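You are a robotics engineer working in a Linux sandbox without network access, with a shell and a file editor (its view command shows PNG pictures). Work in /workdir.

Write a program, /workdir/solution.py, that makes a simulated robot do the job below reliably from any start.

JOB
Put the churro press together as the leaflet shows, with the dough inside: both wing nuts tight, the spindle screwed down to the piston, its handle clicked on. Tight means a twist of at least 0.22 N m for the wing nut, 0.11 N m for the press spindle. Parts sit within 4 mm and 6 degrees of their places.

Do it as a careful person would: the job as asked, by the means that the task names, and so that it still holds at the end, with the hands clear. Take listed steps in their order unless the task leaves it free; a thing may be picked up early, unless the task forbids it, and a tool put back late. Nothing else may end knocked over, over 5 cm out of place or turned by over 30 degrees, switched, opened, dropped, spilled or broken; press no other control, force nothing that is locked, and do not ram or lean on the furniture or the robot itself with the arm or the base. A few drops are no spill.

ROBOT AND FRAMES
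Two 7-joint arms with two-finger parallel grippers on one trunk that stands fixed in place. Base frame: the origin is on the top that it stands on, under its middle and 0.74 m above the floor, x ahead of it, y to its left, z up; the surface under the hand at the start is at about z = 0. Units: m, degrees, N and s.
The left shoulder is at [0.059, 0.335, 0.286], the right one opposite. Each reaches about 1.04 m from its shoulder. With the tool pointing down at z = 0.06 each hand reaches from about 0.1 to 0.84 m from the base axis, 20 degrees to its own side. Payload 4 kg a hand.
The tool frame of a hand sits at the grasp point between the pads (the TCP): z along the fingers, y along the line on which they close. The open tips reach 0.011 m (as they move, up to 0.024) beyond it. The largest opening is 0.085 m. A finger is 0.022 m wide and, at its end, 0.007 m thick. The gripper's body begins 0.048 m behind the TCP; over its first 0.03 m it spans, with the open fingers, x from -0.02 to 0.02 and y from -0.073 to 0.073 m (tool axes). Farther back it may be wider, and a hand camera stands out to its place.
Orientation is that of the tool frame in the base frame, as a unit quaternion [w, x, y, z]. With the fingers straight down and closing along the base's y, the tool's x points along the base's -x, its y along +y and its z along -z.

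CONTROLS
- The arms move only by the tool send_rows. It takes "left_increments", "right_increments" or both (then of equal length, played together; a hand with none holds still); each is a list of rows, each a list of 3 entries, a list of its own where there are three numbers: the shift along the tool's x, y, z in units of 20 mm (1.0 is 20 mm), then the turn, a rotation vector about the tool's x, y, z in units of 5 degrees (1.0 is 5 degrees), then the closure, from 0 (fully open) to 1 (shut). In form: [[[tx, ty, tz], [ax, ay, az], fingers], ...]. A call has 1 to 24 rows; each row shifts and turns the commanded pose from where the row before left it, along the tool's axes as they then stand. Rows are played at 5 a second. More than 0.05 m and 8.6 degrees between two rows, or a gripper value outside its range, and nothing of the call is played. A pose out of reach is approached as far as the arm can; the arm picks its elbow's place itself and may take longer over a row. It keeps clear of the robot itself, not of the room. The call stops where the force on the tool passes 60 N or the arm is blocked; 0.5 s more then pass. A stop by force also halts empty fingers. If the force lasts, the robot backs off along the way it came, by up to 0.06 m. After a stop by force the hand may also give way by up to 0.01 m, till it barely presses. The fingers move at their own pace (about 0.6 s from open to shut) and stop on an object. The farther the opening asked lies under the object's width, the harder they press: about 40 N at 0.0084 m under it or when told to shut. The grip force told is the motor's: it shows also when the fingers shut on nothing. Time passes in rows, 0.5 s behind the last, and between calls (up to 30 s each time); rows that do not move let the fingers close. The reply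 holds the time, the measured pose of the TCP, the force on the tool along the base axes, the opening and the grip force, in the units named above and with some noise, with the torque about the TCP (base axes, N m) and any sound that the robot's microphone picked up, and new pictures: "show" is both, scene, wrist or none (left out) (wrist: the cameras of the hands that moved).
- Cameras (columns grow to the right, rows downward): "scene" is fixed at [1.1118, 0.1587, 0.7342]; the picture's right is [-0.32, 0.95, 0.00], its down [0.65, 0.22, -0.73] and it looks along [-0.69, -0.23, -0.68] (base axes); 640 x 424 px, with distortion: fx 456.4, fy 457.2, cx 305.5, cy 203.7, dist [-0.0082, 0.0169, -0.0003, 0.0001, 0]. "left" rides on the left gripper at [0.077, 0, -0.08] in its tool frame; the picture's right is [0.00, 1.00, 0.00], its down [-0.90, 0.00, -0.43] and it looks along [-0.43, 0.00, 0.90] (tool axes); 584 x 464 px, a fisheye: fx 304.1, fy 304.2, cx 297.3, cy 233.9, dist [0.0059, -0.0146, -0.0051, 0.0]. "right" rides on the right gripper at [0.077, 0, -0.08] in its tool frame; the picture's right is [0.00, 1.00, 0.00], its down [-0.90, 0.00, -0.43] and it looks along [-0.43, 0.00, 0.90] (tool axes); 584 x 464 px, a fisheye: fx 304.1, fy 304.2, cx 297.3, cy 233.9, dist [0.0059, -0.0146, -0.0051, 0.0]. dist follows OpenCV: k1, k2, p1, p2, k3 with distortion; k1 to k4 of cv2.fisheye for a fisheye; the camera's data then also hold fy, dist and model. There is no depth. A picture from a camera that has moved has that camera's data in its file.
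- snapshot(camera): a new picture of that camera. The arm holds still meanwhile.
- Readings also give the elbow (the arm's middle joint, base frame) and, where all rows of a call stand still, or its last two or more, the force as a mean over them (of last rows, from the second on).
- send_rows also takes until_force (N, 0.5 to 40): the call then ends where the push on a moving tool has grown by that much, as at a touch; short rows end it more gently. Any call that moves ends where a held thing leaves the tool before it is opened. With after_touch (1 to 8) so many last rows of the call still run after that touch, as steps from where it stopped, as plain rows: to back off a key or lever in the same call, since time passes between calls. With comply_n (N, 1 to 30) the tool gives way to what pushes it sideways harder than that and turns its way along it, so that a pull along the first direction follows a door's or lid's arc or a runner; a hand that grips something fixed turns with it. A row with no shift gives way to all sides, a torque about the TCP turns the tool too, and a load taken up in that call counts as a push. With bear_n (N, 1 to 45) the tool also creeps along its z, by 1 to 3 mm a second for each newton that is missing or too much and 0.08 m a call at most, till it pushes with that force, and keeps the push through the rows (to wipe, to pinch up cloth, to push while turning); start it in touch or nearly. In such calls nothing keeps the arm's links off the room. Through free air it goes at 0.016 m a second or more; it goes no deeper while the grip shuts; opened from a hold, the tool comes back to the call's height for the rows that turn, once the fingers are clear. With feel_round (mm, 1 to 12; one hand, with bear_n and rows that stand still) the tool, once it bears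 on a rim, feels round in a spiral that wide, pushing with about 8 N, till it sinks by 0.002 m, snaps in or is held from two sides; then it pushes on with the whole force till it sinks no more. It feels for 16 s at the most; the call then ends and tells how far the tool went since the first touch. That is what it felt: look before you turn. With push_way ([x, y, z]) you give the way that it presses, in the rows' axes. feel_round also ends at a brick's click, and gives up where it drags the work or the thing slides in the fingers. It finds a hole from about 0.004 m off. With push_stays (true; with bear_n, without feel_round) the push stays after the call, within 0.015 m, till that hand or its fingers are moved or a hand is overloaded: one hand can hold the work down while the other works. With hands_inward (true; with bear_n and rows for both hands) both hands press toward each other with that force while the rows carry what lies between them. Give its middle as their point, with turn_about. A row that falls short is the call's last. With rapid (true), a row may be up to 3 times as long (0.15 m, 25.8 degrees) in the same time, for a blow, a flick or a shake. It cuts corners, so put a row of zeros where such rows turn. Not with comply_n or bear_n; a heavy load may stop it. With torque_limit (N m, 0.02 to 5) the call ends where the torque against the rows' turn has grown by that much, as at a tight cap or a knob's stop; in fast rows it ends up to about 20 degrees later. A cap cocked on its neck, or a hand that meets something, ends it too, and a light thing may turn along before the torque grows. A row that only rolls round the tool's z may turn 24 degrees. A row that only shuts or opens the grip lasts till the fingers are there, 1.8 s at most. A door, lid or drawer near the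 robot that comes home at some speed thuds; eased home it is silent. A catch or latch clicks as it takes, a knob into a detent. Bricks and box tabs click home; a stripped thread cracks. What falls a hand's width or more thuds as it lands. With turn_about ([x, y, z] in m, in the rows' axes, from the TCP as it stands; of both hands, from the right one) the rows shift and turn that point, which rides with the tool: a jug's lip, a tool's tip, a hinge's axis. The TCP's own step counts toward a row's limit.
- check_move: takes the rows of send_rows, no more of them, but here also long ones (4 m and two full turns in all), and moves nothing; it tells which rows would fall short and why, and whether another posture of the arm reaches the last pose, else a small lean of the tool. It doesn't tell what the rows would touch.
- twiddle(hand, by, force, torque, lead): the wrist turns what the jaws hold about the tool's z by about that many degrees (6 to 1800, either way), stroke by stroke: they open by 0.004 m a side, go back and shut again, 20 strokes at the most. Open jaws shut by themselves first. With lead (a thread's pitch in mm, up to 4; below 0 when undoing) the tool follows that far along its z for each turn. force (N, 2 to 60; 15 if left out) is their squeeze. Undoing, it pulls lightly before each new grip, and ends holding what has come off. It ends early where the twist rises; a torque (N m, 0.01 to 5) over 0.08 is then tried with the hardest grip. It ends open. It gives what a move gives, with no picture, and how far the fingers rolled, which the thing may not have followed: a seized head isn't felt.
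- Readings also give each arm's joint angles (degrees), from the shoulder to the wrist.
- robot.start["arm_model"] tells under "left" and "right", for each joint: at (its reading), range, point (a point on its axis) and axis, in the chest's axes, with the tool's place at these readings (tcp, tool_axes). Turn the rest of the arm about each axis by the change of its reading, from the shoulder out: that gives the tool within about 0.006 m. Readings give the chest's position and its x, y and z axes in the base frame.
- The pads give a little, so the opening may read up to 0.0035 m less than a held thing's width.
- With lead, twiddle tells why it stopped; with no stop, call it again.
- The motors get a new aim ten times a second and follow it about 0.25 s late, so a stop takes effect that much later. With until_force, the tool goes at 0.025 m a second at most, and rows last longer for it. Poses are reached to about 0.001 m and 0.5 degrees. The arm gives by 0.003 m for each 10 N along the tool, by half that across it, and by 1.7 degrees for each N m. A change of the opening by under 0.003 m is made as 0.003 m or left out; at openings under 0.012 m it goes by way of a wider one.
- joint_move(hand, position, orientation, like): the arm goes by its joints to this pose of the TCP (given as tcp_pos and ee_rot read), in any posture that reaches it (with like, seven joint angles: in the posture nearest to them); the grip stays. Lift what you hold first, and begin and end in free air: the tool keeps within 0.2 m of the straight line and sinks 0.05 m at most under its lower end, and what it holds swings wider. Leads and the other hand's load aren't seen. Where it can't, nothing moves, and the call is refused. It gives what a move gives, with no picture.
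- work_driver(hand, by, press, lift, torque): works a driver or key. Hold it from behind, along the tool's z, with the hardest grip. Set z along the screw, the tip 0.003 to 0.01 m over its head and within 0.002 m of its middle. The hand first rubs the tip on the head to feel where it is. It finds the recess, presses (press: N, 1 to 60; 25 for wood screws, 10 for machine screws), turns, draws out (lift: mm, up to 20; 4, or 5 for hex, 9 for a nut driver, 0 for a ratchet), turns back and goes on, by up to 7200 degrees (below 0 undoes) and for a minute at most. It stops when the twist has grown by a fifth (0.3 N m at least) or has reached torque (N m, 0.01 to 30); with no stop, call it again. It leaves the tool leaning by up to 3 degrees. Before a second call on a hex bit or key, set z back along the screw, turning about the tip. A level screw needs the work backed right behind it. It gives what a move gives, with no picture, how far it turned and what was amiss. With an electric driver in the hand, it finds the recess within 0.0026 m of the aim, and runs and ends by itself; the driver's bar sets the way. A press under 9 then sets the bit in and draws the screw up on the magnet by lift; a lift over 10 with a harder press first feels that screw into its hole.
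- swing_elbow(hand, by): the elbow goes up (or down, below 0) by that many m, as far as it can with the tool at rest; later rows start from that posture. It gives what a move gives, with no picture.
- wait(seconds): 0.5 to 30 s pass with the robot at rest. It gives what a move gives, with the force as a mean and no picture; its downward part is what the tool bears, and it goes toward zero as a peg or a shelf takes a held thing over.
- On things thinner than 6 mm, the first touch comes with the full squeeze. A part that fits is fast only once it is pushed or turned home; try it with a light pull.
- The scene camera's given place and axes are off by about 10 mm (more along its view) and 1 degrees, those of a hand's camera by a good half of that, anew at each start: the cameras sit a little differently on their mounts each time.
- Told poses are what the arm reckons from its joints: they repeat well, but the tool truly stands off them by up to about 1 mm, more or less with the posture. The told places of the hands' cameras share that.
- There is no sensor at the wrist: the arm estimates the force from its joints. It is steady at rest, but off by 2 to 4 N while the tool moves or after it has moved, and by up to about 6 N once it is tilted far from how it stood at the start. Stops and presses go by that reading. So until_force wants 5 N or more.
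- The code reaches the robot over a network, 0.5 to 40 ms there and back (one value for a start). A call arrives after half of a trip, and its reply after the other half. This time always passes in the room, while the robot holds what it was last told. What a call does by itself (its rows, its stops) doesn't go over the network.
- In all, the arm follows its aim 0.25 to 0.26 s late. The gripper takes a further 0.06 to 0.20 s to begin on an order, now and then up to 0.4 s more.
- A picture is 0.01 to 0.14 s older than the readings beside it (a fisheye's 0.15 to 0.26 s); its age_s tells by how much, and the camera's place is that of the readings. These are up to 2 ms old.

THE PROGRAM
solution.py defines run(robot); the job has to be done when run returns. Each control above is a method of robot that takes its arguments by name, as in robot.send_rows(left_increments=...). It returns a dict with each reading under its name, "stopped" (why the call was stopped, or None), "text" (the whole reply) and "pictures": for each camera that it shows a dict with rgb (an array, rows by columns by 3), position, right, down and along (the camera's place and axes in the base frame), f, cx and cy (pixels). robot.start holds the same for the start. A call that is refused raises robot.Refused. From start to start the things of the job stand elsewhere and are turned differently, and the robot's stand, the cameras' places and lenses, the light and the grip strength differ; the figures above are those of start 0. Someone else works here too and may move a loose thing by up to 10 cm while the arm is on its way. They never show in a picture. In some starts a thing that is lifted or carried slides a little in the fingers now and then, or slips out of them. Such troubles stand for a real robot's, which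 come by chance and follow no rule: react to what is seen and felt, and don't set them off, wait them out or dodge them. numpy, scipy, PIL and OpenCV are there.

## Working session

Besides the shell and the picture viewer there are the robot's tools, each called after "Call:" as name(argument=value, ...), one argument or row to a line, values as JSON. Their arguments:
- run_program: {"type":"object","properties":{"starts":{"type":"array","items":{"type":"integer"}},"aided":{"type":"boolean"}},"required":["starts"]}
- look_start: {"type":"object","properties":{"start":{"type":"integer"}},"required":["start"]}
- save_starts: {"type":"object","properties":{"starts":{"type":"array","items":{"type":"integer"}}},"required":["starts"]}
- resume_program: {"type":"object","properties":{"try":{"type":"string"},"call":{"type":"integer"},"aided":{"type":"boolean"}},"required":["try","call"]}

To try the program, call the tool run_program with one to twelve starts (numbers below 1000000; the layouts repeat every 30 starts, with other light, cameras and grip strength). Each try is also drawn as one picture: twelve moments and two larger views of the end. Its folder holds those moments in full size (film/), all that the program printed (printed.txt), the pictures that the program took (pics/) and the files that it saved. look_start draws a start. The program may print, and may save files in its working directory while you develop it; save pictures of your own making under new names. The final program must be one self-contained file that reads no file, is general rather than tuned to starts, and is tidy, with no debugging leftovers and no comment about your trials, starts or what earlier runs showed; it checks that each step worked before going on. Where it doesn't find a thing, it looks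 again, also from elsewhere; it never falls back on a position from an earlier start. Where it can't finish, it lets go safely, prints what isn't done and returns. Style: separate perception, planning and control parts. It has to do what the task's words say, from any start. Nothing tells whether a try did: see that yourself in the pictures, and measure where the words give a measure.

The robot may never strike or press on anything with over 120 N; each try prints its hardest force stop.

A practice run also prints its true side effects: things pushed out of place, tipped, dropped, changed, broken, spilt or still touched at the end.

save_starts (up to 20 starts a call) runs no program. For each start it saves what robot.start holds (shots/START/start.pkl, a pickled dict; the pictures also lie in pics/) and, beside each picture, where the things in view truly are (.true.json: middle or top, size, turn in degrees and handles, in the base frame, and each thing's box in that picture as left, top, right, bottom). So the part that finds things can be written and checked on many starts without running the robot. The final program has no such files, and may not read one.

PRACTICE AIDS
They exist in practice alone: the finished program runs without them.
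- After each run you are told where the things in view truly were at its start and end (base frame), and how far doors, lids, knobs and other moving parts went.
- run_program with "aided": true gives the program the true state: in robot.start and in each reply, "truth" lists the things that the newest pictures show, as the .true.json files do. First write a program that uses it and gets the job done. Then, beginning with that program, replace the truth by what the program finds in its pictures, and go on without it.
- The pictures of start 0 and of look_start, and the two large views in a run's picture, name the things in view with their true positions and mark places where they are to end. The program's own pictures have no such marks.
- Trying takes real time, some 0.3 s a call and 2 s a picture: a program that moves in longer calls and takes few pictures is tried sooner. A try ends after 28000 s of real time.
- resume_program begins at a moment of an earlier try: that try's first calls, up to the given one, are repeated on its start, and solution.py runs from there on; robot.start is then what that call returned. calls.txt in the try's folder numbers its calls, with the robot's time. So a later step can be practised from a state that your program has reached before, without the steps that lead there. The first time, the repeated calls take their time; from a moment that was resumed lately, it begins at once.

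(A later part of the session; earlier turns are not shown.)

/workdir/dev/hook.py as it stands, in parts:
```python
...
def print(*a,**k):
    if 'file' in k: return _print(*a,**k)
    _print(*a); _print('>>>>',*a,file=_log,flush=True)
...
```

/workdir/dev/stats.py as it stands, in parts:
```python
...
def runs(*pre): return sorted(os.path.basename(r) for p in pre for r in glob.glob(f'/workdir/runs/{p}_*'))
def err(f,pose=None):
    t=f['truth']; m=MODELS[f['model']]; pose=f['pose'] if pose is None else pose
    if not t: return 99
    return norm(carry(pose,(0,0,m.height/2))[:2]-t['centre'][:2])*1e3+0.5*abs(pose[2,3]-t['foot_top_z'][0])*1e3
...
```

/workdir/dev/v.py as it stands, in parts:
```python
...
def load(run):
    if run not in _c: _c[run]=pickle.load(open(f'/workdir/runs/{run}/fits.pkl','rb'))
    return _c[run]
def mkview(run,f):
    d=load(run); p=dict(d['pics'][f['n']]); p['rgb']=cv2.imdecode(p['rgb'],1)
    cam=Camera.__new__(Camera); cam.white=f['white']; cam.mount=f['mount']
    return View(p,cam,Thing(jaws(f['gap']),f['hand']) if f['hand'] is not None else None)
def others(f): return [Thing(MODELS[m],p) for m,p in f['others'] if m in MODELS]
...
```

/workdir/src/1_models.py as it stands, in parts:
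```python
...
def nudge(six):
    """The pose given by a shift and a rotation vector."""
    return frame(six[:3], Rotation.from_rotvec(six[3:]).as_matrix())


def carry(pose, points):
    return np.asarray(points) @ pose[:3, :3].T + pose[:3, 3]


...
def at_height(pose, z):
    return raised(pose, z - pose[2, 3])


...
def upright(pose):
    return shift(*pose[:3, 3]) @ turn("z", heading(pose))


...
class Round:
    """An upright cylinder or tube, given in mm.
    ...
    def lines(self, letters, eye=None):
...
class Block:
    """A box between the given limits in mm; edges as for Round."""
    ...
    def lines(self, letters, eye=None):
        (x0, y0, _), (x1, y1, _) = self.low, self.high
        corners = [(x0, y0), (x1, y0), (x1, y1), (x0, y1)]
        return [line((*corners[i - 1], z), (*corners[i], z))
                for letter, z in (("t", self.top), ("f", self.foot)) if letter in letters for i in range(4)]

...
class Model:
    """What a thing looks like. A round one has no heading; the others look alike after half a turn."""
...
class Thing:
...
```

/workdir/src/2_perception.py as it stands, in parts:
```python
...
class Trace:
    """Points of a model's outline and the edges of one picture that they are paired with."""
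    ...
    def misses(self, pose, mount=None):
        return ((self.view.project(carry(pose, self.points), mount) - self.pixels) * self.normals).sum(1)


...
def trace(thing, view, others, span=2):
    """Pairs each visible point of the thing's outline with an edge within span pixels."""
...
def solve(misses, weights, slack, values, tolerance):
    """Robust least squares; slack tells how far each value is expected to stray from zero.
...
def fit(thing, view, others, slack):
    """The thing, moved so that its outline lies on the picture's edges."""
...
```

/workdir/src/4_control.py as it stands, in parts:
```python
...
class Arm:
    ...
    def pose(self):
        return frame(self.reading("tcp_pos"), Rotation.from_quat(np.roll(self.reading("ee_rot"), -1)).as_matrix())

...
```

View /workdir/pics/t.png

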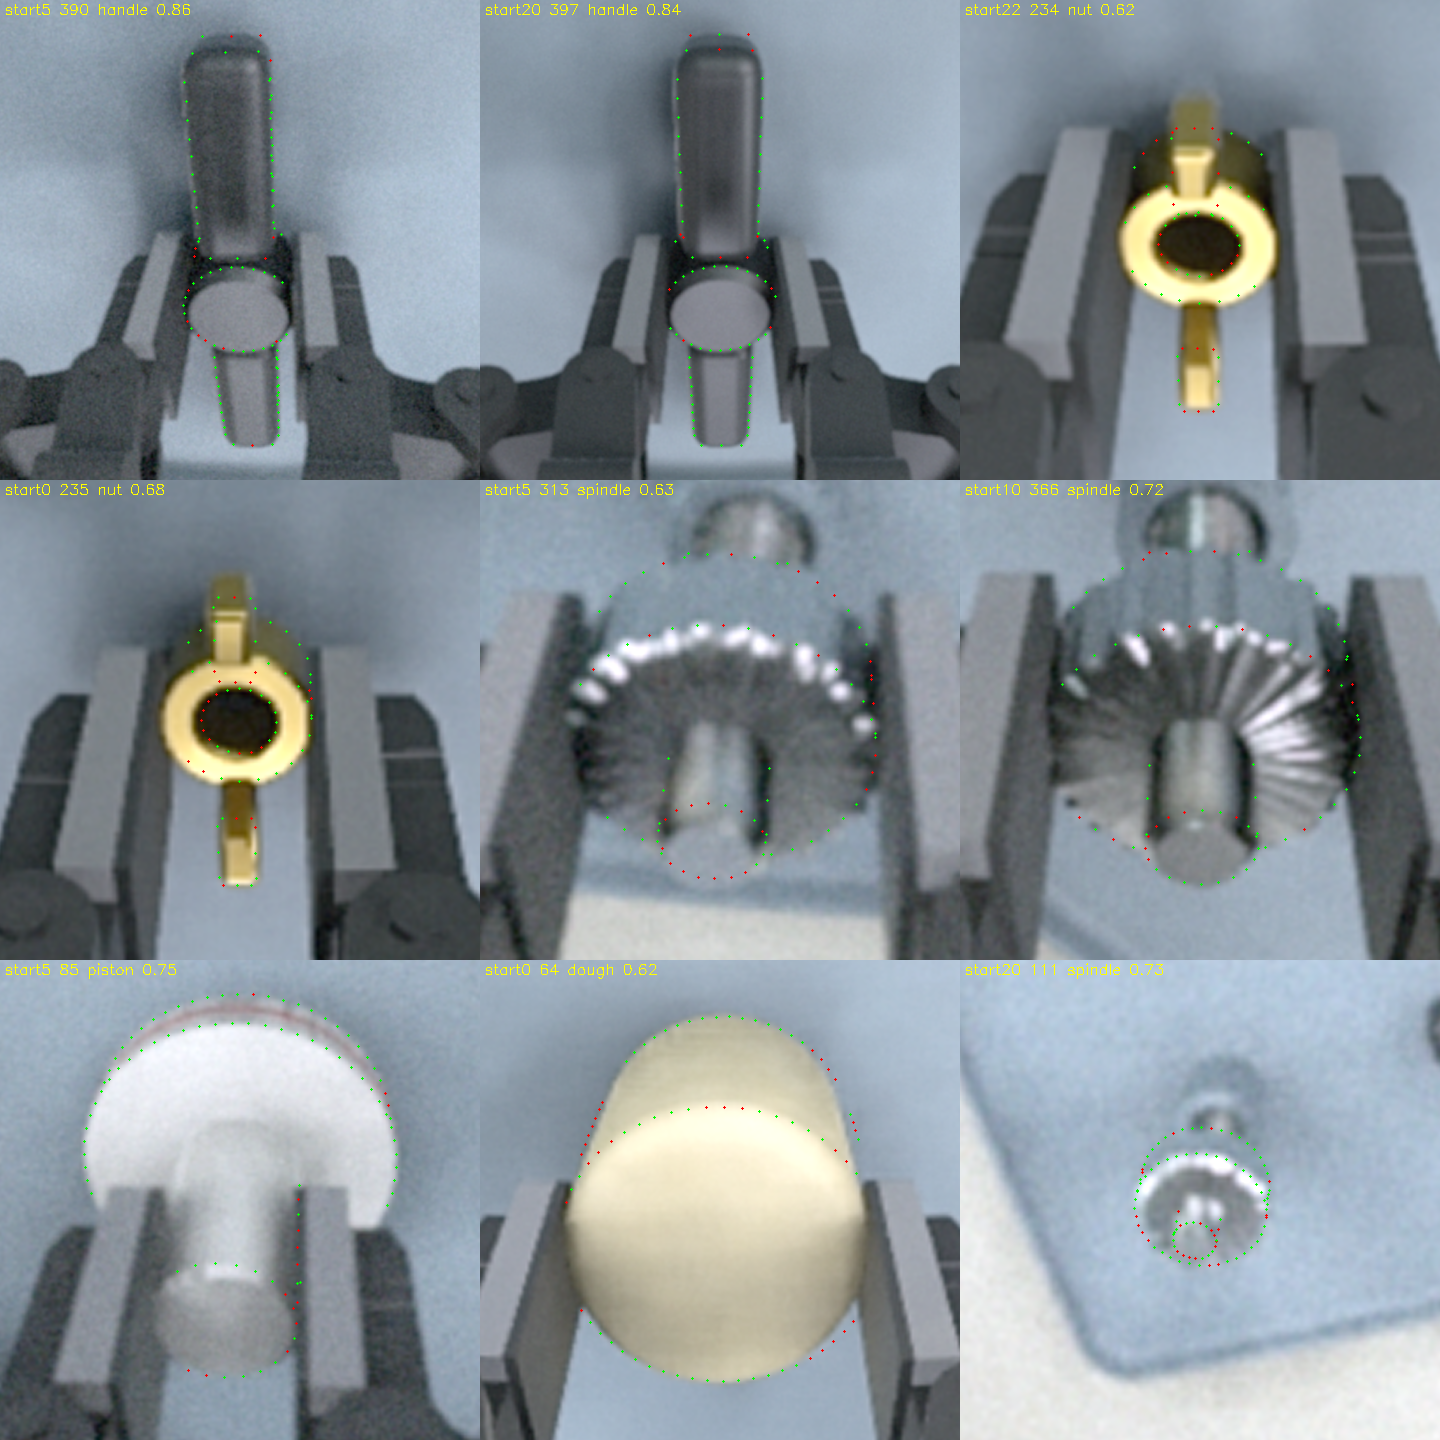

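```bash
cd /workdir; cat > dev/shape.py <<'EOF'
import sys; sys.path.insert(0,'/workdir/dev')
from stats import *
F={
'handle':(dict(r=11.9,hz=16.5,r2=10.3,top=19,f=0.5,w=7.3,L=54.3,z0=5,z1=13.5,w2=5,L2=52,z2=16),lambda p:Model((Round(p['r'],p['f'],p['hz'],'fs'),Round(p['r2'],p['hz'],p['top'],'t'),*(Block((12*x,p['L']*x),(-p['w'],p['w']),(p['z0'],p['z1']),'tf') for x in(-1,1))))),
'nut':(dict(r=8.5,f=0,top=11,b=4.6,x0=13.5,x1=18.8,w=2.2,z0=8,z1=19),lambda p:Model((Round(p['r'],p['f'],p['top'],'tfbs',bore=p['b']),*(s for x in(-1,1) for s in(Block((p['x0']*x,p['x1']*x),(-p['w'],p['w']),(p['z0'],p['z1']),'t'),Block((8*x,14*x),(-2,2),(2,14))))))),
'spindle':(dict(r0=5.8,r=14.7,f=46.6,t=58.4,r2=4.7,top=71.5),lambda p:Model((Round(p['r0'],22,46,'s'),Round(p['r'],p['f'],p['t'],'tfs'),Round(p['r2'],59,p['top'],'ts')),True)),
'piston':(dict(r=23.2,f=0.5,t=11.5,r2=8.9,top=46.4),lambda p:Model((Round(p['r'],p['f'],p['t'],'tf'),Round(p['r2'],11.5,p['top'],'ts')),True)),
'dough':(dict(r=21.8,f=1.8,t=43,r2=22.3),lambda p:Model((Round(p['r'],p['f'],p['t'],'tf'),Round(p['r2'],4,41,'s'),Round(19,41,45,'')),True)),
'barrel':(dict(r=27.3,t=87,b=23.9),lambda p:Model((Round(p['r'],0,p['t'],'tbs',bore=p['b']),),True)),
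'nozzle':(dict(r=27.6,t=2.5,r2=23.1,t2=17.6,b=17.8,t3=20,b4=12,t4=4.9),lambda p:Model((Round(p['r'],0,p['t'],'t',bore=23),Round(p['r2'],4,p['t2'],'ts',bore=17.8),Round(21.5,17,p['t3'],'b',bore=p['b']),Round(18,0,p['t4'],'b',bore=p['b4'])),True)),
'crossbar':(dict(L=69.8,w=14.9,f=0,t=13.2,r=11,t2=14.2,b=6.4,h=4.6,t3=13.8,S=55),lambda p:Model((Block((-p['L'],p['L']),(-p['w'],p['w']),(p['f'],p['t']),'tf'),Round(p['r'],0,p['t2'],'tb',bore=p['b']),*(Round(p['h'],13,p['t3'],'t',x=x*p['S']) for x in(-1,1))))),
}
def data(name,pre):
    out=[]
    for run in runs(*pre):
        best={}
        for f in load(run)['fits']:
            if f['model']==name and err(f)<6 and f['truth']['tilt']==0 and f['worth']>0.3 and f['slack'][3]<0.05:
                k=(f['n'],tuple(f['truth']['centre']))
                if k not in best or f['worth']>best[k]['worth']: best[k]=f
        out+=[(run,f) for f in best.values()]
    return out
def allpts(m,eye): return np.vstack([p for s in m.shapes for p,_ in s.lines(s.edges,eye)])
for name in sys.argv[1:]:
    p,mk=F[name]; p=dict(p); p0=dict(p); D=data(name,['022'])
    far=[d for d in D if 'search' in d[1]['where']]; D=[d for d in D if 'search' not in d[1]['where']]+far[::3]
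    V=[mkview(r,f) for r,f in D]; poses=[at_height(upright(f['pose']),f['truth']['foot_top_z'][0]) for r,f in D]
    for it in range(5):
        m=mk(p); H=np.eye(len(p))/1.0**2; g=np.array([p[k]-p0[k] for k in p])/1.0**2; Q=[]
        for i,((r,f),v) in enumerate(zip(D,V)):
            t=fit(Thing(m,poses[i]),v,others(f),np.array([.002,.002,1e-5,1e-5,1e-5,.02])); poses[i]=t.pose; Q.append(t.worth)
            tr=trace(t,v,others(f))
            if len(tr.points)<18: continue
            eye=carry(inv(t.pose),v.eye); A=allpts(m,eye); idx=np.argmin(norm(A[None]-tr.points[:,None],axis=2),1)
            miss=tr.misses(t.pose); J=[]
            for k in p:
                B=allpts(mk({**p,k:p[k]+1e-3}),eye)
                J.append((Trace(v,B[idx],tr.pixels,tr.normals,None).misses(t.pose)-miss)/1e-3 if B.shape==A.shape else 0*miss)
            J=np.array(J).T; Jp=np.stack([(tr.misses(t.pose@nudge(1e-6*u))-miss)/1e-3 for u in np.eye(6)[[0,1,2,5]]],1)
            w=tr.weights/(1+(miss/0.8)**2)*20/max(40,len(miss)); S=np.linalg.inv(Jp.T*w@Jp+np.diag([.01,.01,2,1e-4]))
            C=J.T*w@Jp; H+=J.T*w@J-C@S@C.T; g+=J.T*w@miss-C@S@(Jp.T*w@miss)
        e=np.array([carry(P,(0,0,.01))[:2]-f['truth']['centre'][:2] for P,(r,f) in zip(poses,D)])
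        print(name,len(D),'q mean %.3f min %.2f'%(np.mean(Q),np.min(Q)),{k:round(float(x),1) for k,x in p.items()},flush=True)
        for k,d in zip(p,np.linalg.solve(H,-g)): p[k]+=1.3*d
EOF
(python dev/shape.py handle spindle dough nozzle > /tmp/a.txt 2>&1 &  python dev/shape.py nut piston barrel crossbar > /tmp/b.txt 2>&1; wait); awk 'NR%5==1 || NR%5==0' /tmp/a.txt /tmp/b.txt; python -c "
import json,glob
for t in json.load(open(glob.glob('/workdir/shots/0/pics/*scene.true.json')[0]))['things']: print(t['name'],t.get('size'))"
```

```text
handle 91 q mean 0.788 min 0.49 {'r': 11.9, 'hz': 16.5, 'r2': 10.3, 'top': 19.0, 'f': 0.5, 'w': 7.3, 'L': 54.3, 'z0': 5.0, 'z1': 13.5, 'w2': 5.0, 'L2': 52.0, 'z2': 16.0}
handle 91 q mean 0.882 min 0.61 {'r': 11.7, 'hz': 16.5, 'r2': 10.1, 'top': 20.3, 'f': 0.1, 'w': 7.6, 'L': 53.8, 'z0': 4.3, 'z1': 14.9, 'w2': 5.0, 'L2': 52.0, 'z2': 16.0}
spindle 66 q mean 0.745 min 0.44 {'r0': 5.8, 'r': 14.7, 'f': 46.6, 't': 58.4, 'r2': 4.7, 'top': 71.5}
spindle 66 q mean 0.761 min 0.00 {'r0': 5.9, 'r': 14.6, 'f': 47.0, 't': 58.6, 'r2': 4.7, 'top': 71.0}
dough 59 q mean 0.823 min 0.52 {'r': 21.8, 'f': 1.8, 't': 43.0, 'r2': 22.3}
dough 59 q mean 0.837 min 0.59 {'r': 21.7, 'f': 2.8, 't': 43.0, 'r2': 21.9}
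nozzle 79 q mean 0.865 min 0.00 {'r': 27.6, 't': 2.5, 'r2': 23.1, 't2': 17.6, 'b': 17.8, 't3': 20.0, 'b4': 12.0, 't4': 4.9}
nozzle 79 q mean 0.876 min 0.00 {'r': 27.6, 't': 3.7, 'r2': 23.2, 't2': 17.9, 'b': 17.9, 't3': 20.1, 'b4': 12.0, 't4': 5.1}
nut 151 q mean 0.760 min 0.45 {'r': 8.5, 'f': 0.0, 'top': 11.0, 'b': 4.6, 'x0': 13.5, 'x1': 18.8, 'w': 2.2, 'z0': 8.0, 'z1': 19.0}
nut 151 q mean 0.822 min 0.47 {'r': 8.3, 'f': 0.7, 'top': 11.5, 'b': 4.4, 'x0': 13.5, 'x1': 17.9, 'w': 1.9, 'z0': 8.0, 'z1': 18.8}
piston 64 q mean 0.857 min 0.63 {'r': 23.2, 'f': 0.5, 't': 11.5, 'r2': 8.9, 'top': 46.4}
piston 64 q mean 0.862 min 0.63 {'r': 23.4, 'f': 1.0, 't': 11.5, 'r2': 8.9, 'top': 46.3}
barrel 108 q mean 0.836 min 0.64 {'r': 27.3, 't': 87.0, 'b': 23.9}
barrel 108 q mean 0.845 min 0.64 {'r': 27.4, 't': 87.2, 'b': 23.9}
crossbar 90 q mean 0.884 min 0.42 {'L': 69.8, 'w': 14.9, 'f': 0.0, 't': 13.2, 'r': 11.0, 't2': 14.2, 'b': 6.4, 'h': 4.6, 't3': 13.8, 'S': 55.0}
crossbar 90 q mean 0.927 min 0.40 {'L': 70.0, 'w': 14.9, 'f': 0.3, 't': 13.7, 'r': 10.9, 't2': 14.8, 'b': 6.4, 'h': 4.7, 't3': 13.8, 'S': 55.1}
churro press stand [0.17, 0.14, 0.205]
star nozzle [0.055, 0.055, 0.02]
press barrel [0.055, 0.055, 0.088]
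churro dough plug [0.044, 0.044, 0.045]
press piston [0.046, 0.046, 0.048]
press crossbar [0.14, 0.03, 0.014]
wing nut [0.038, 0.017, 0.02]
wing nut [0.038, 0.017, 0.02]
press spindle [0.03, 0.03, 0.072]
press handle [0.11, 0.024, 0.02]
leaflet [0.42, 0.193, 0.265]
churro press tray [0.27, 0.32, 0.012]
churro press tray [0.27, 0.32, 0.026]
```

```bash
cd /workdir; ls; wc -l src/*; cat mk.sh; cat src/1_models*
```

```text
__pycache__
dev
mk.sh
pics
runs
shots
solution.py
src
start0
tab.py
  326 src/1_models.py
  383 src/2_perception.py
  135 src/3_planning.py
  136 src/4_control.py
  440 src/5_job.py
 1420 total
#!/bin/sh
cd /workdir; cat src/[1-5]_*.py > solution.py; [ "$1" = final ] || cat dev/hook.py >> solution.py; python -m py_compile solution.py && wc -l solution.py
"""Puts the churro press together with two arms and their wrist cameras.

The file has five parts: the models of the things, perception, planning, arm control and the job itself.
Poses are 4 x 4 matrices in the base frame; a thing's own frame has its origin in the middle of its foot.
"""
from contextlib import suppress
from dataclasses import dataclass
from functools import lru_cache
from itertools import product

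import cv2
import numpy as np
from numpy.linalg import inv, norm
from scipy.ndimage import gaussian_filter1d
from scipy.spatial.transform import Rotation

MM = 0.001
SIDES = ("left", "right")


class Setback(Exception):
    """A step did not come off; it may be tried again."""


class Slipped(Setback):
    """The held part has left the fingers."""


class Stuck(Exception):
    """The job cannot go on."""


# ======================================================================================================
# Geometry and models
# ======================================================================================================

def frame(position=(0, 0, 0), rotation=np.eye(3)):
    pose = np.eye(4)
    pose[:3, :3], pose[:3, 3] = rotation, position
    return pose


def shift(x=0.0, y=0.0, z=0.0):
    return frame((x, y, z))


def turn(axis, degrees):
    return frame(rotation=Rotation.from_euler(axis, degrees, degrees=True).as_matrix())


def nudge(six):
    """The pose given by a shift and a rotation vector."""
    return frame(six[:3], Rotation.from_rotvec(six[3:]).as_matrix())


def carry(pose, points):
    return np.asarray(points) @ pose[:3, :3].T + pose[:3, 3]


def raised(pose, by):
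    return shift(z=by) @ pose


def at_height(pose, z):
    return raised(pose, z - pose[2, 3])


def wrap(degrees):
    return (degrees + 180.0) % 360.0 - 180.0


def heading(pose):
    return np.degrees(np.arctan2(pose[1, 0], pose[0, 0]))


def slant(pose):
    return np.degrees(np.arccos(np.clip(pose[2, 2], -1, 1)))


def apart(a, b):
    """Distance and angle in degrees between two poses."""
    return norm(a[:3, 3] - b[:3, 3]), np.degrees(Rotation.from_matrix(a[:3, :3].T @ b[:3, :3]).magnitude())


def upright(pose):
    return shift(*pose[:3, 3]) @ turn("z", heading(pose))


def circle(x, y, z, radius):
    """Points and tangents along a level circle."""
    angle = np.linspace(0, 2 * np.pi, int(np.clip(2800 * radius, 20, 64)), endpoint=False)
    c, s, zero = np.cos(angle), np.sin(angle), 0 * angle
    return np.stack([x + radius * c, y + radius * s, z + zero], 1), np.stack([-s, c, zero], 1)


def line(a, b):
    """Points and tangents along a straight edge, short of its ends."""
    a, way = np.array(a), np.subtract(b, a)
    along = np.linspace(0.12, 0.88, int(np.clip(250 * norm(way), 3, 18)))
    return a + along[:, None] * way, np.tile(way / norm(way), (len(along), 1))


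def slab(start, way, low, high):
    """The stretch of each ray that lies between two planes."""
    way = np.where(np.abs(way) < 1e-9, 1e-9, way)
    a, b = (low - start) / way, (high - start) / way
    return np.minimum(a, b), np.maximum(a, b)


class Round:
    """An upright cylinder or tube, given in mm.

    edges names the lines that show in a picture: t top, f foot, b the bore's mouth, s sides.
    """

    def __init__(self, radius, foot, top, edges="", colour=None, bore=0, x=0):
        self.radius, self.foot, self.top, self.bore, self.x = (MM * v for v in (radius, foot, top, bore, x))
        self.edges, self.colour = edges, colour

    def lines(self, letters, eye=None):
        rings = {"t": (self.top, self.radius), "f": (self.foot, self.radius), "b": (self.top, self.bore)}
        found = [circle(self.x, 0, *rings[letter]) for letter in letters if letter in rings]
        if "s" in letters and np.hypot(eye[0] - self.x, eye[1]) > 1.3 * self.radius:
            towards = np.arctan2(eye[1], eye[0] - self.x)
            spread = np.arccos(self.radius / np.hypot(eye[0] - self.x, eye[1]))
            for angle in (towards - spread, towards + spread):
                x, y = self.x + self.radius * np.cos(angle), self.radius * np.sin(angle)
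                found.append(line((x, y, self.foot), (x, y, self.top)))
        return found

    def face(self):
        return circle(self.x, 0, self.top, (self.radius + max(self.bore, 0.3 * self.radius)) / 2)[0][::2]

    def distance(self, points):
        return np.maximum(np.hypot(points[:, 0] - self.x, points[:, 1]) - self.radius,
                          np.maximum(self.foot - points[:, 2], points[:, 2] - self.top))

    def stops(self, start, way, grow):
        """Which of the rays from start to start + way pass through it."""
        flat, flat_way = start[:, :2] - (self.x, 0), way[:, :2]
        a, b = (flat_way ** 2).sum(1) + 1e-12, (flat * flat_way).sum(1)

        def inside(radius):
            half = np.sqrt(np.maximum(b * b - a * ((flat ** 2).sum(1) - radius ** 2), 0))
            return (-b - half) / a, (-b + half) / a

        low, high = slab(start[:, 2], way[:, 2], self.foot - grow, self.top + grow)
        enters, leaves = inside(self.radius + grow)
        enters, leaves = np.maximum(np.maximum(low, enters), 0), np.minimum(np.minimum(high, leaves), 1)
        hit = enters < leaves
        if self.bore:
            opens, closes = inside(self.bore - grow)
            hit &= (enters < opens) | (leaves > closes)
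        return hit


class Block:
    """A box between the given limits in mm; edges as for Round."""

    def __init__(self, xs, ys, zs, edges="", colour=None):
        self.low, self.high = MM * np.sort(np.array([xs, ys, zs], float)).T
        self.foot, self.top, self.edges, self.colour = self.low[2], self.high[2], edges, colour

    def lines(self, letters, eye=None):
        (x0, y0, _), (x1, y1, _) = self.low, self.high
        corners = [(x0, y0), (x1, y0), (x1, y1), (x0, y1)]
        return [line((*corners[i - 1], z), (*corners[i], z))
                for letter, z in (("t", self.top), ("f", self.foot)) if letter in letters for i in range(4)]

    def face(self):
        middle, size = (self.low + self.high) / 2, self.high - self.low
        xs, ys = (middle[i] + size[i] * np.linspace(-0.38, 0.38, count) if count > 1 else middle[i:i + 1]
                  for i, count in enumerate(np.clip(size[:2] / (6, 14) / MM, (4, 1), 7).astype(int)))
        return np.array([(x, y, self.top) for x in xs for y in ys])

    def distance(self, points):
        return np.maximum(self.low - points, points - self.high).max(1)

    def stops(self, start, way, grow):
        enters, leaves = slab(start, way, self.low - grow, self.high + grow)
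        return np.maximum(enters.max(1), 0) < np.minimum(leaves.min(1), 1)


@dataclass(frozen=True, eq=False)
class Model:
    """What a thing looks like. A round one has no heading; the others look alike after half a turn."""
    shapes: tuple
    is_round: bool = False

    @property
    def height(self):
        return max(shape.top for shape in self.shapes)


@dataclass(eq=False)
class Thing:
    model: Model
    pose: np.ndarray
    worth: float = 0.0    # how well it fitted the picture it was last seen in, from 0 to 1

    @property
    def place(self):
        return self.pose[:3, 3]


def moved(things, by):
    return [Thing(thing.model, by @ thing.pose) for thing in things]


def facing(thing, yaw):
    """The thing's pose, given the heading nearest to yaw among those at which it looks the same."""
    by = wrap(yaw - heading(thing.pose))
    return thing.pose @ turn("z", by if thing.model.is_round else 180 * (abs(by) > 90))


@lru_cache(maxsize=64)
def surface(model):
    """Points spread over the tops and sides of a model."""
    points = []
    for shape in model.shapes:
        rim = np.vstack([found for found, _ in shape.lines("t")])[::2]
        points += [shape.face(), *(rim - (0, 0, down) for down in np.arange(0, shape.top - shape.foot, 0.012))]
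    return np.vstack(points)


def surfaces(things):
    return np.vstack([carry(thing.pose, surface(thing.model)) for thing in things])


def clearance(things, points):
    """The least distance from these things to these points, below zero where one is inside."""
    least = 0.1
    for thing in things:
        near = carry(inv(thing.pose), points[norm(points[:, :2] - thing.place[:2], axis=1) < 0.2])
        if len(near):
            least = min(least, *(shape.distance(near).min() for shape in thing.model.shapes))
    return least


STUD = 55
STAND = Model((
    Block((-85, 85), (-70, 70), (0, 11.6), "tf", "red"),
    Round(34.3, 53, 73.4, "tb", bore=30.2), Round(31, 53, 62.5, "b", bore=17),
    *(shape for x in (-STUD, STUD) for shape in (
        Round(11, 48, 66, x=x), Block((0.6 * x, x), (-7, 7), (53, 63)),
        Round(7.2, 12, 66, x=x), Round(7.2, 66, 176.8, "ts", x=x), Round(3.9, 177, 203.5, "ts", x=x)))))
NOZZLE = Model((
    Round(27.6, 0, 2.5, "t", "brass", bore=23), Round(23.1, 4, 17.6, "ts", bore=17.8),
    Round(21.5, 17, 20, "b", "brass", bore=17.8), Round(18, 0, 4.9, "b", "brass", bore=12)), True)
BARREL = Model((Round(27.3, 0, 87, "tbs", bore=23.9),), True)
DOUGH = Model((Round(21.8, 1.8, 43, "tf"), Round(22.3, 4, 41, "s"), Round(19, 41, 45, "", "cream")), True)
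PISTON = Model((Round(23.2, 0.5, 11.5, "tf", "pale", bore=9), Round(8.9, 11.5, 46.4, "ts", "pale")), True)
CROSSBAR = Model((
    Block((-69.8, 69.8), (-14.9, 14.9), (0, 13.2), "tf"), Round(11, 0, 14.2, "tb", "brass", bore=6.4),
    *(shape for x in (-1, 1) for shape in (
        Round(4.6, 13, 13.8, "t", x=x * STUD), Block((15 * x, 48 * x), (-14, 14), (12, 13.5), "", "pale")))))
NUT = Model((
    Round(8.4, 0, 11, "tfbs", "brass", bore=4.4),
    *(Block((9 * x, 19 * x), (-2.2, 2.2), (5, 18), "t", "brass") for x in (-1, 1))))
SPINDLE = Model((
    Round(5.8, 22, 46, "s"), Round(14.7, 46.6, 58.4, "tfs", "busy", bore=5), Round(4.7, 59, 70.5, "ts")), True)
HANDLE = Model((
    Round(11.9, 0, 17.8, "tf", "black"),
    *(Block((12 * x, 54 * x), (-7.3, 7.3), (2.6, 15.1), "tf", "black") for x in (-1, 1))))

TRAY_FLOOR = 4 * MM
FULL_GAP = 85.5 * MM
DOWN = frame(rotation=np.diag([-1.0, 1.0, -1.0]))


def tip_reach(gap):
    """How far the finger tips stand out beyond the TCP: they swing on arcs."""
    return -0.033 + np.sqrt(0.0575 ** 2 - (gap / 2 - 0.0055) ** 2)


def jaws(gap):
    """The front of the hand, which shows in its own camera, in the tool frame."""
    half, tip = gap / 2 / MM, tip_reach(gap) / MM
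    fingers = (shape for y in (-1, 1) for shape in (
        Block((-11, 11), (y * half, y * (half + 8)), (tip - 12, tip)),
        Block((-12, 12), (y * half, y * (half + 20)), (tip - 42, tip - 12)),
        Block((-20, 20), (y * (half + 1), y * 75), (-100, tip - 42))))
    return Model((*fingers, Block((-20, 20), (-45, 45), (-100, -48)), Round(37.5, -140, -72)))


@lru_cache(maxsize=64)
def gripper(gap):
    """The whole hand with its camera and wrist, in the tool frame."""
    return Model((*jaws(gap).shapes, Block((-56, -30), (-20, 20), (-118, -82)), Block((35, 98), (-16, 16), (-139, -84)),
                  Block((35, 70), (-45, 45), (-162, -139)), Round(47, -360, -140)))


@dataclass(frozen=True)
class Part:
    """How a part is held and where it goes. Lengths in mm; heights on the stand are those of the part's foot."""
    name: str
    model: Model
    width: float          # across the place where it is gripped
    tips: float           # height of the finger tips over its foot
    guide: str            # the thing that centres it
    entry: float          # height at which it meets its guide
    release: float        # height at which it is let go
    seat: float           # height at which it ends
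    x: float = 0          # offset along the line of the posts
    squeeze: float = 0    # opening that holds it; 0 is the full grip
    spread: float = 24    # extra opening for the approach
    pitch: float = 0      # of its thread
    on_dough: bool = False

    @property
    def ways_round(self):
        """The headings on the stand at which it may be put in."""
        return range(0, 360, 15 if self.model.is_round or self.pitch else 180)


PARTS = (
    Part("nozzle", NOZZLE, 45.7, 12, "stand", 73.4, 63, 63),
    Part("barrel", BARREL, 54.8, 63, "nozzle", 83, 67, 67, spread=22),
    Part("dough", DOUGH, 44.4, 31, "barrel", 155, 127, 83, squeeze=40.3, on_dough=True),
    Part("piston", PISTON, 17.7, 31, "barrel", 155, 130, 128, on_dough=True),
    Part("crossbar", CROSSBAR, 29.9, 2.5, "stand", 205, 178, 178),
    Part("first wing nut", NUT, 16.7, 2.5, "stand", 205, 199.5, 192, x=STUD, pitch=1.25),
    Part("second wing nut", NUT, 16.7, 2.5, "stand", 205, 199.5, 192, x=-STUD, pitch=1.25),
    Part("spindle", SPINDLE, 29.6, 45, "crossbar", 192, 186.5, 176, pitch=1.75),
    Part("handle", HANDLE, 24, 2.5, "spindle", 248, 237, 236),
)
```

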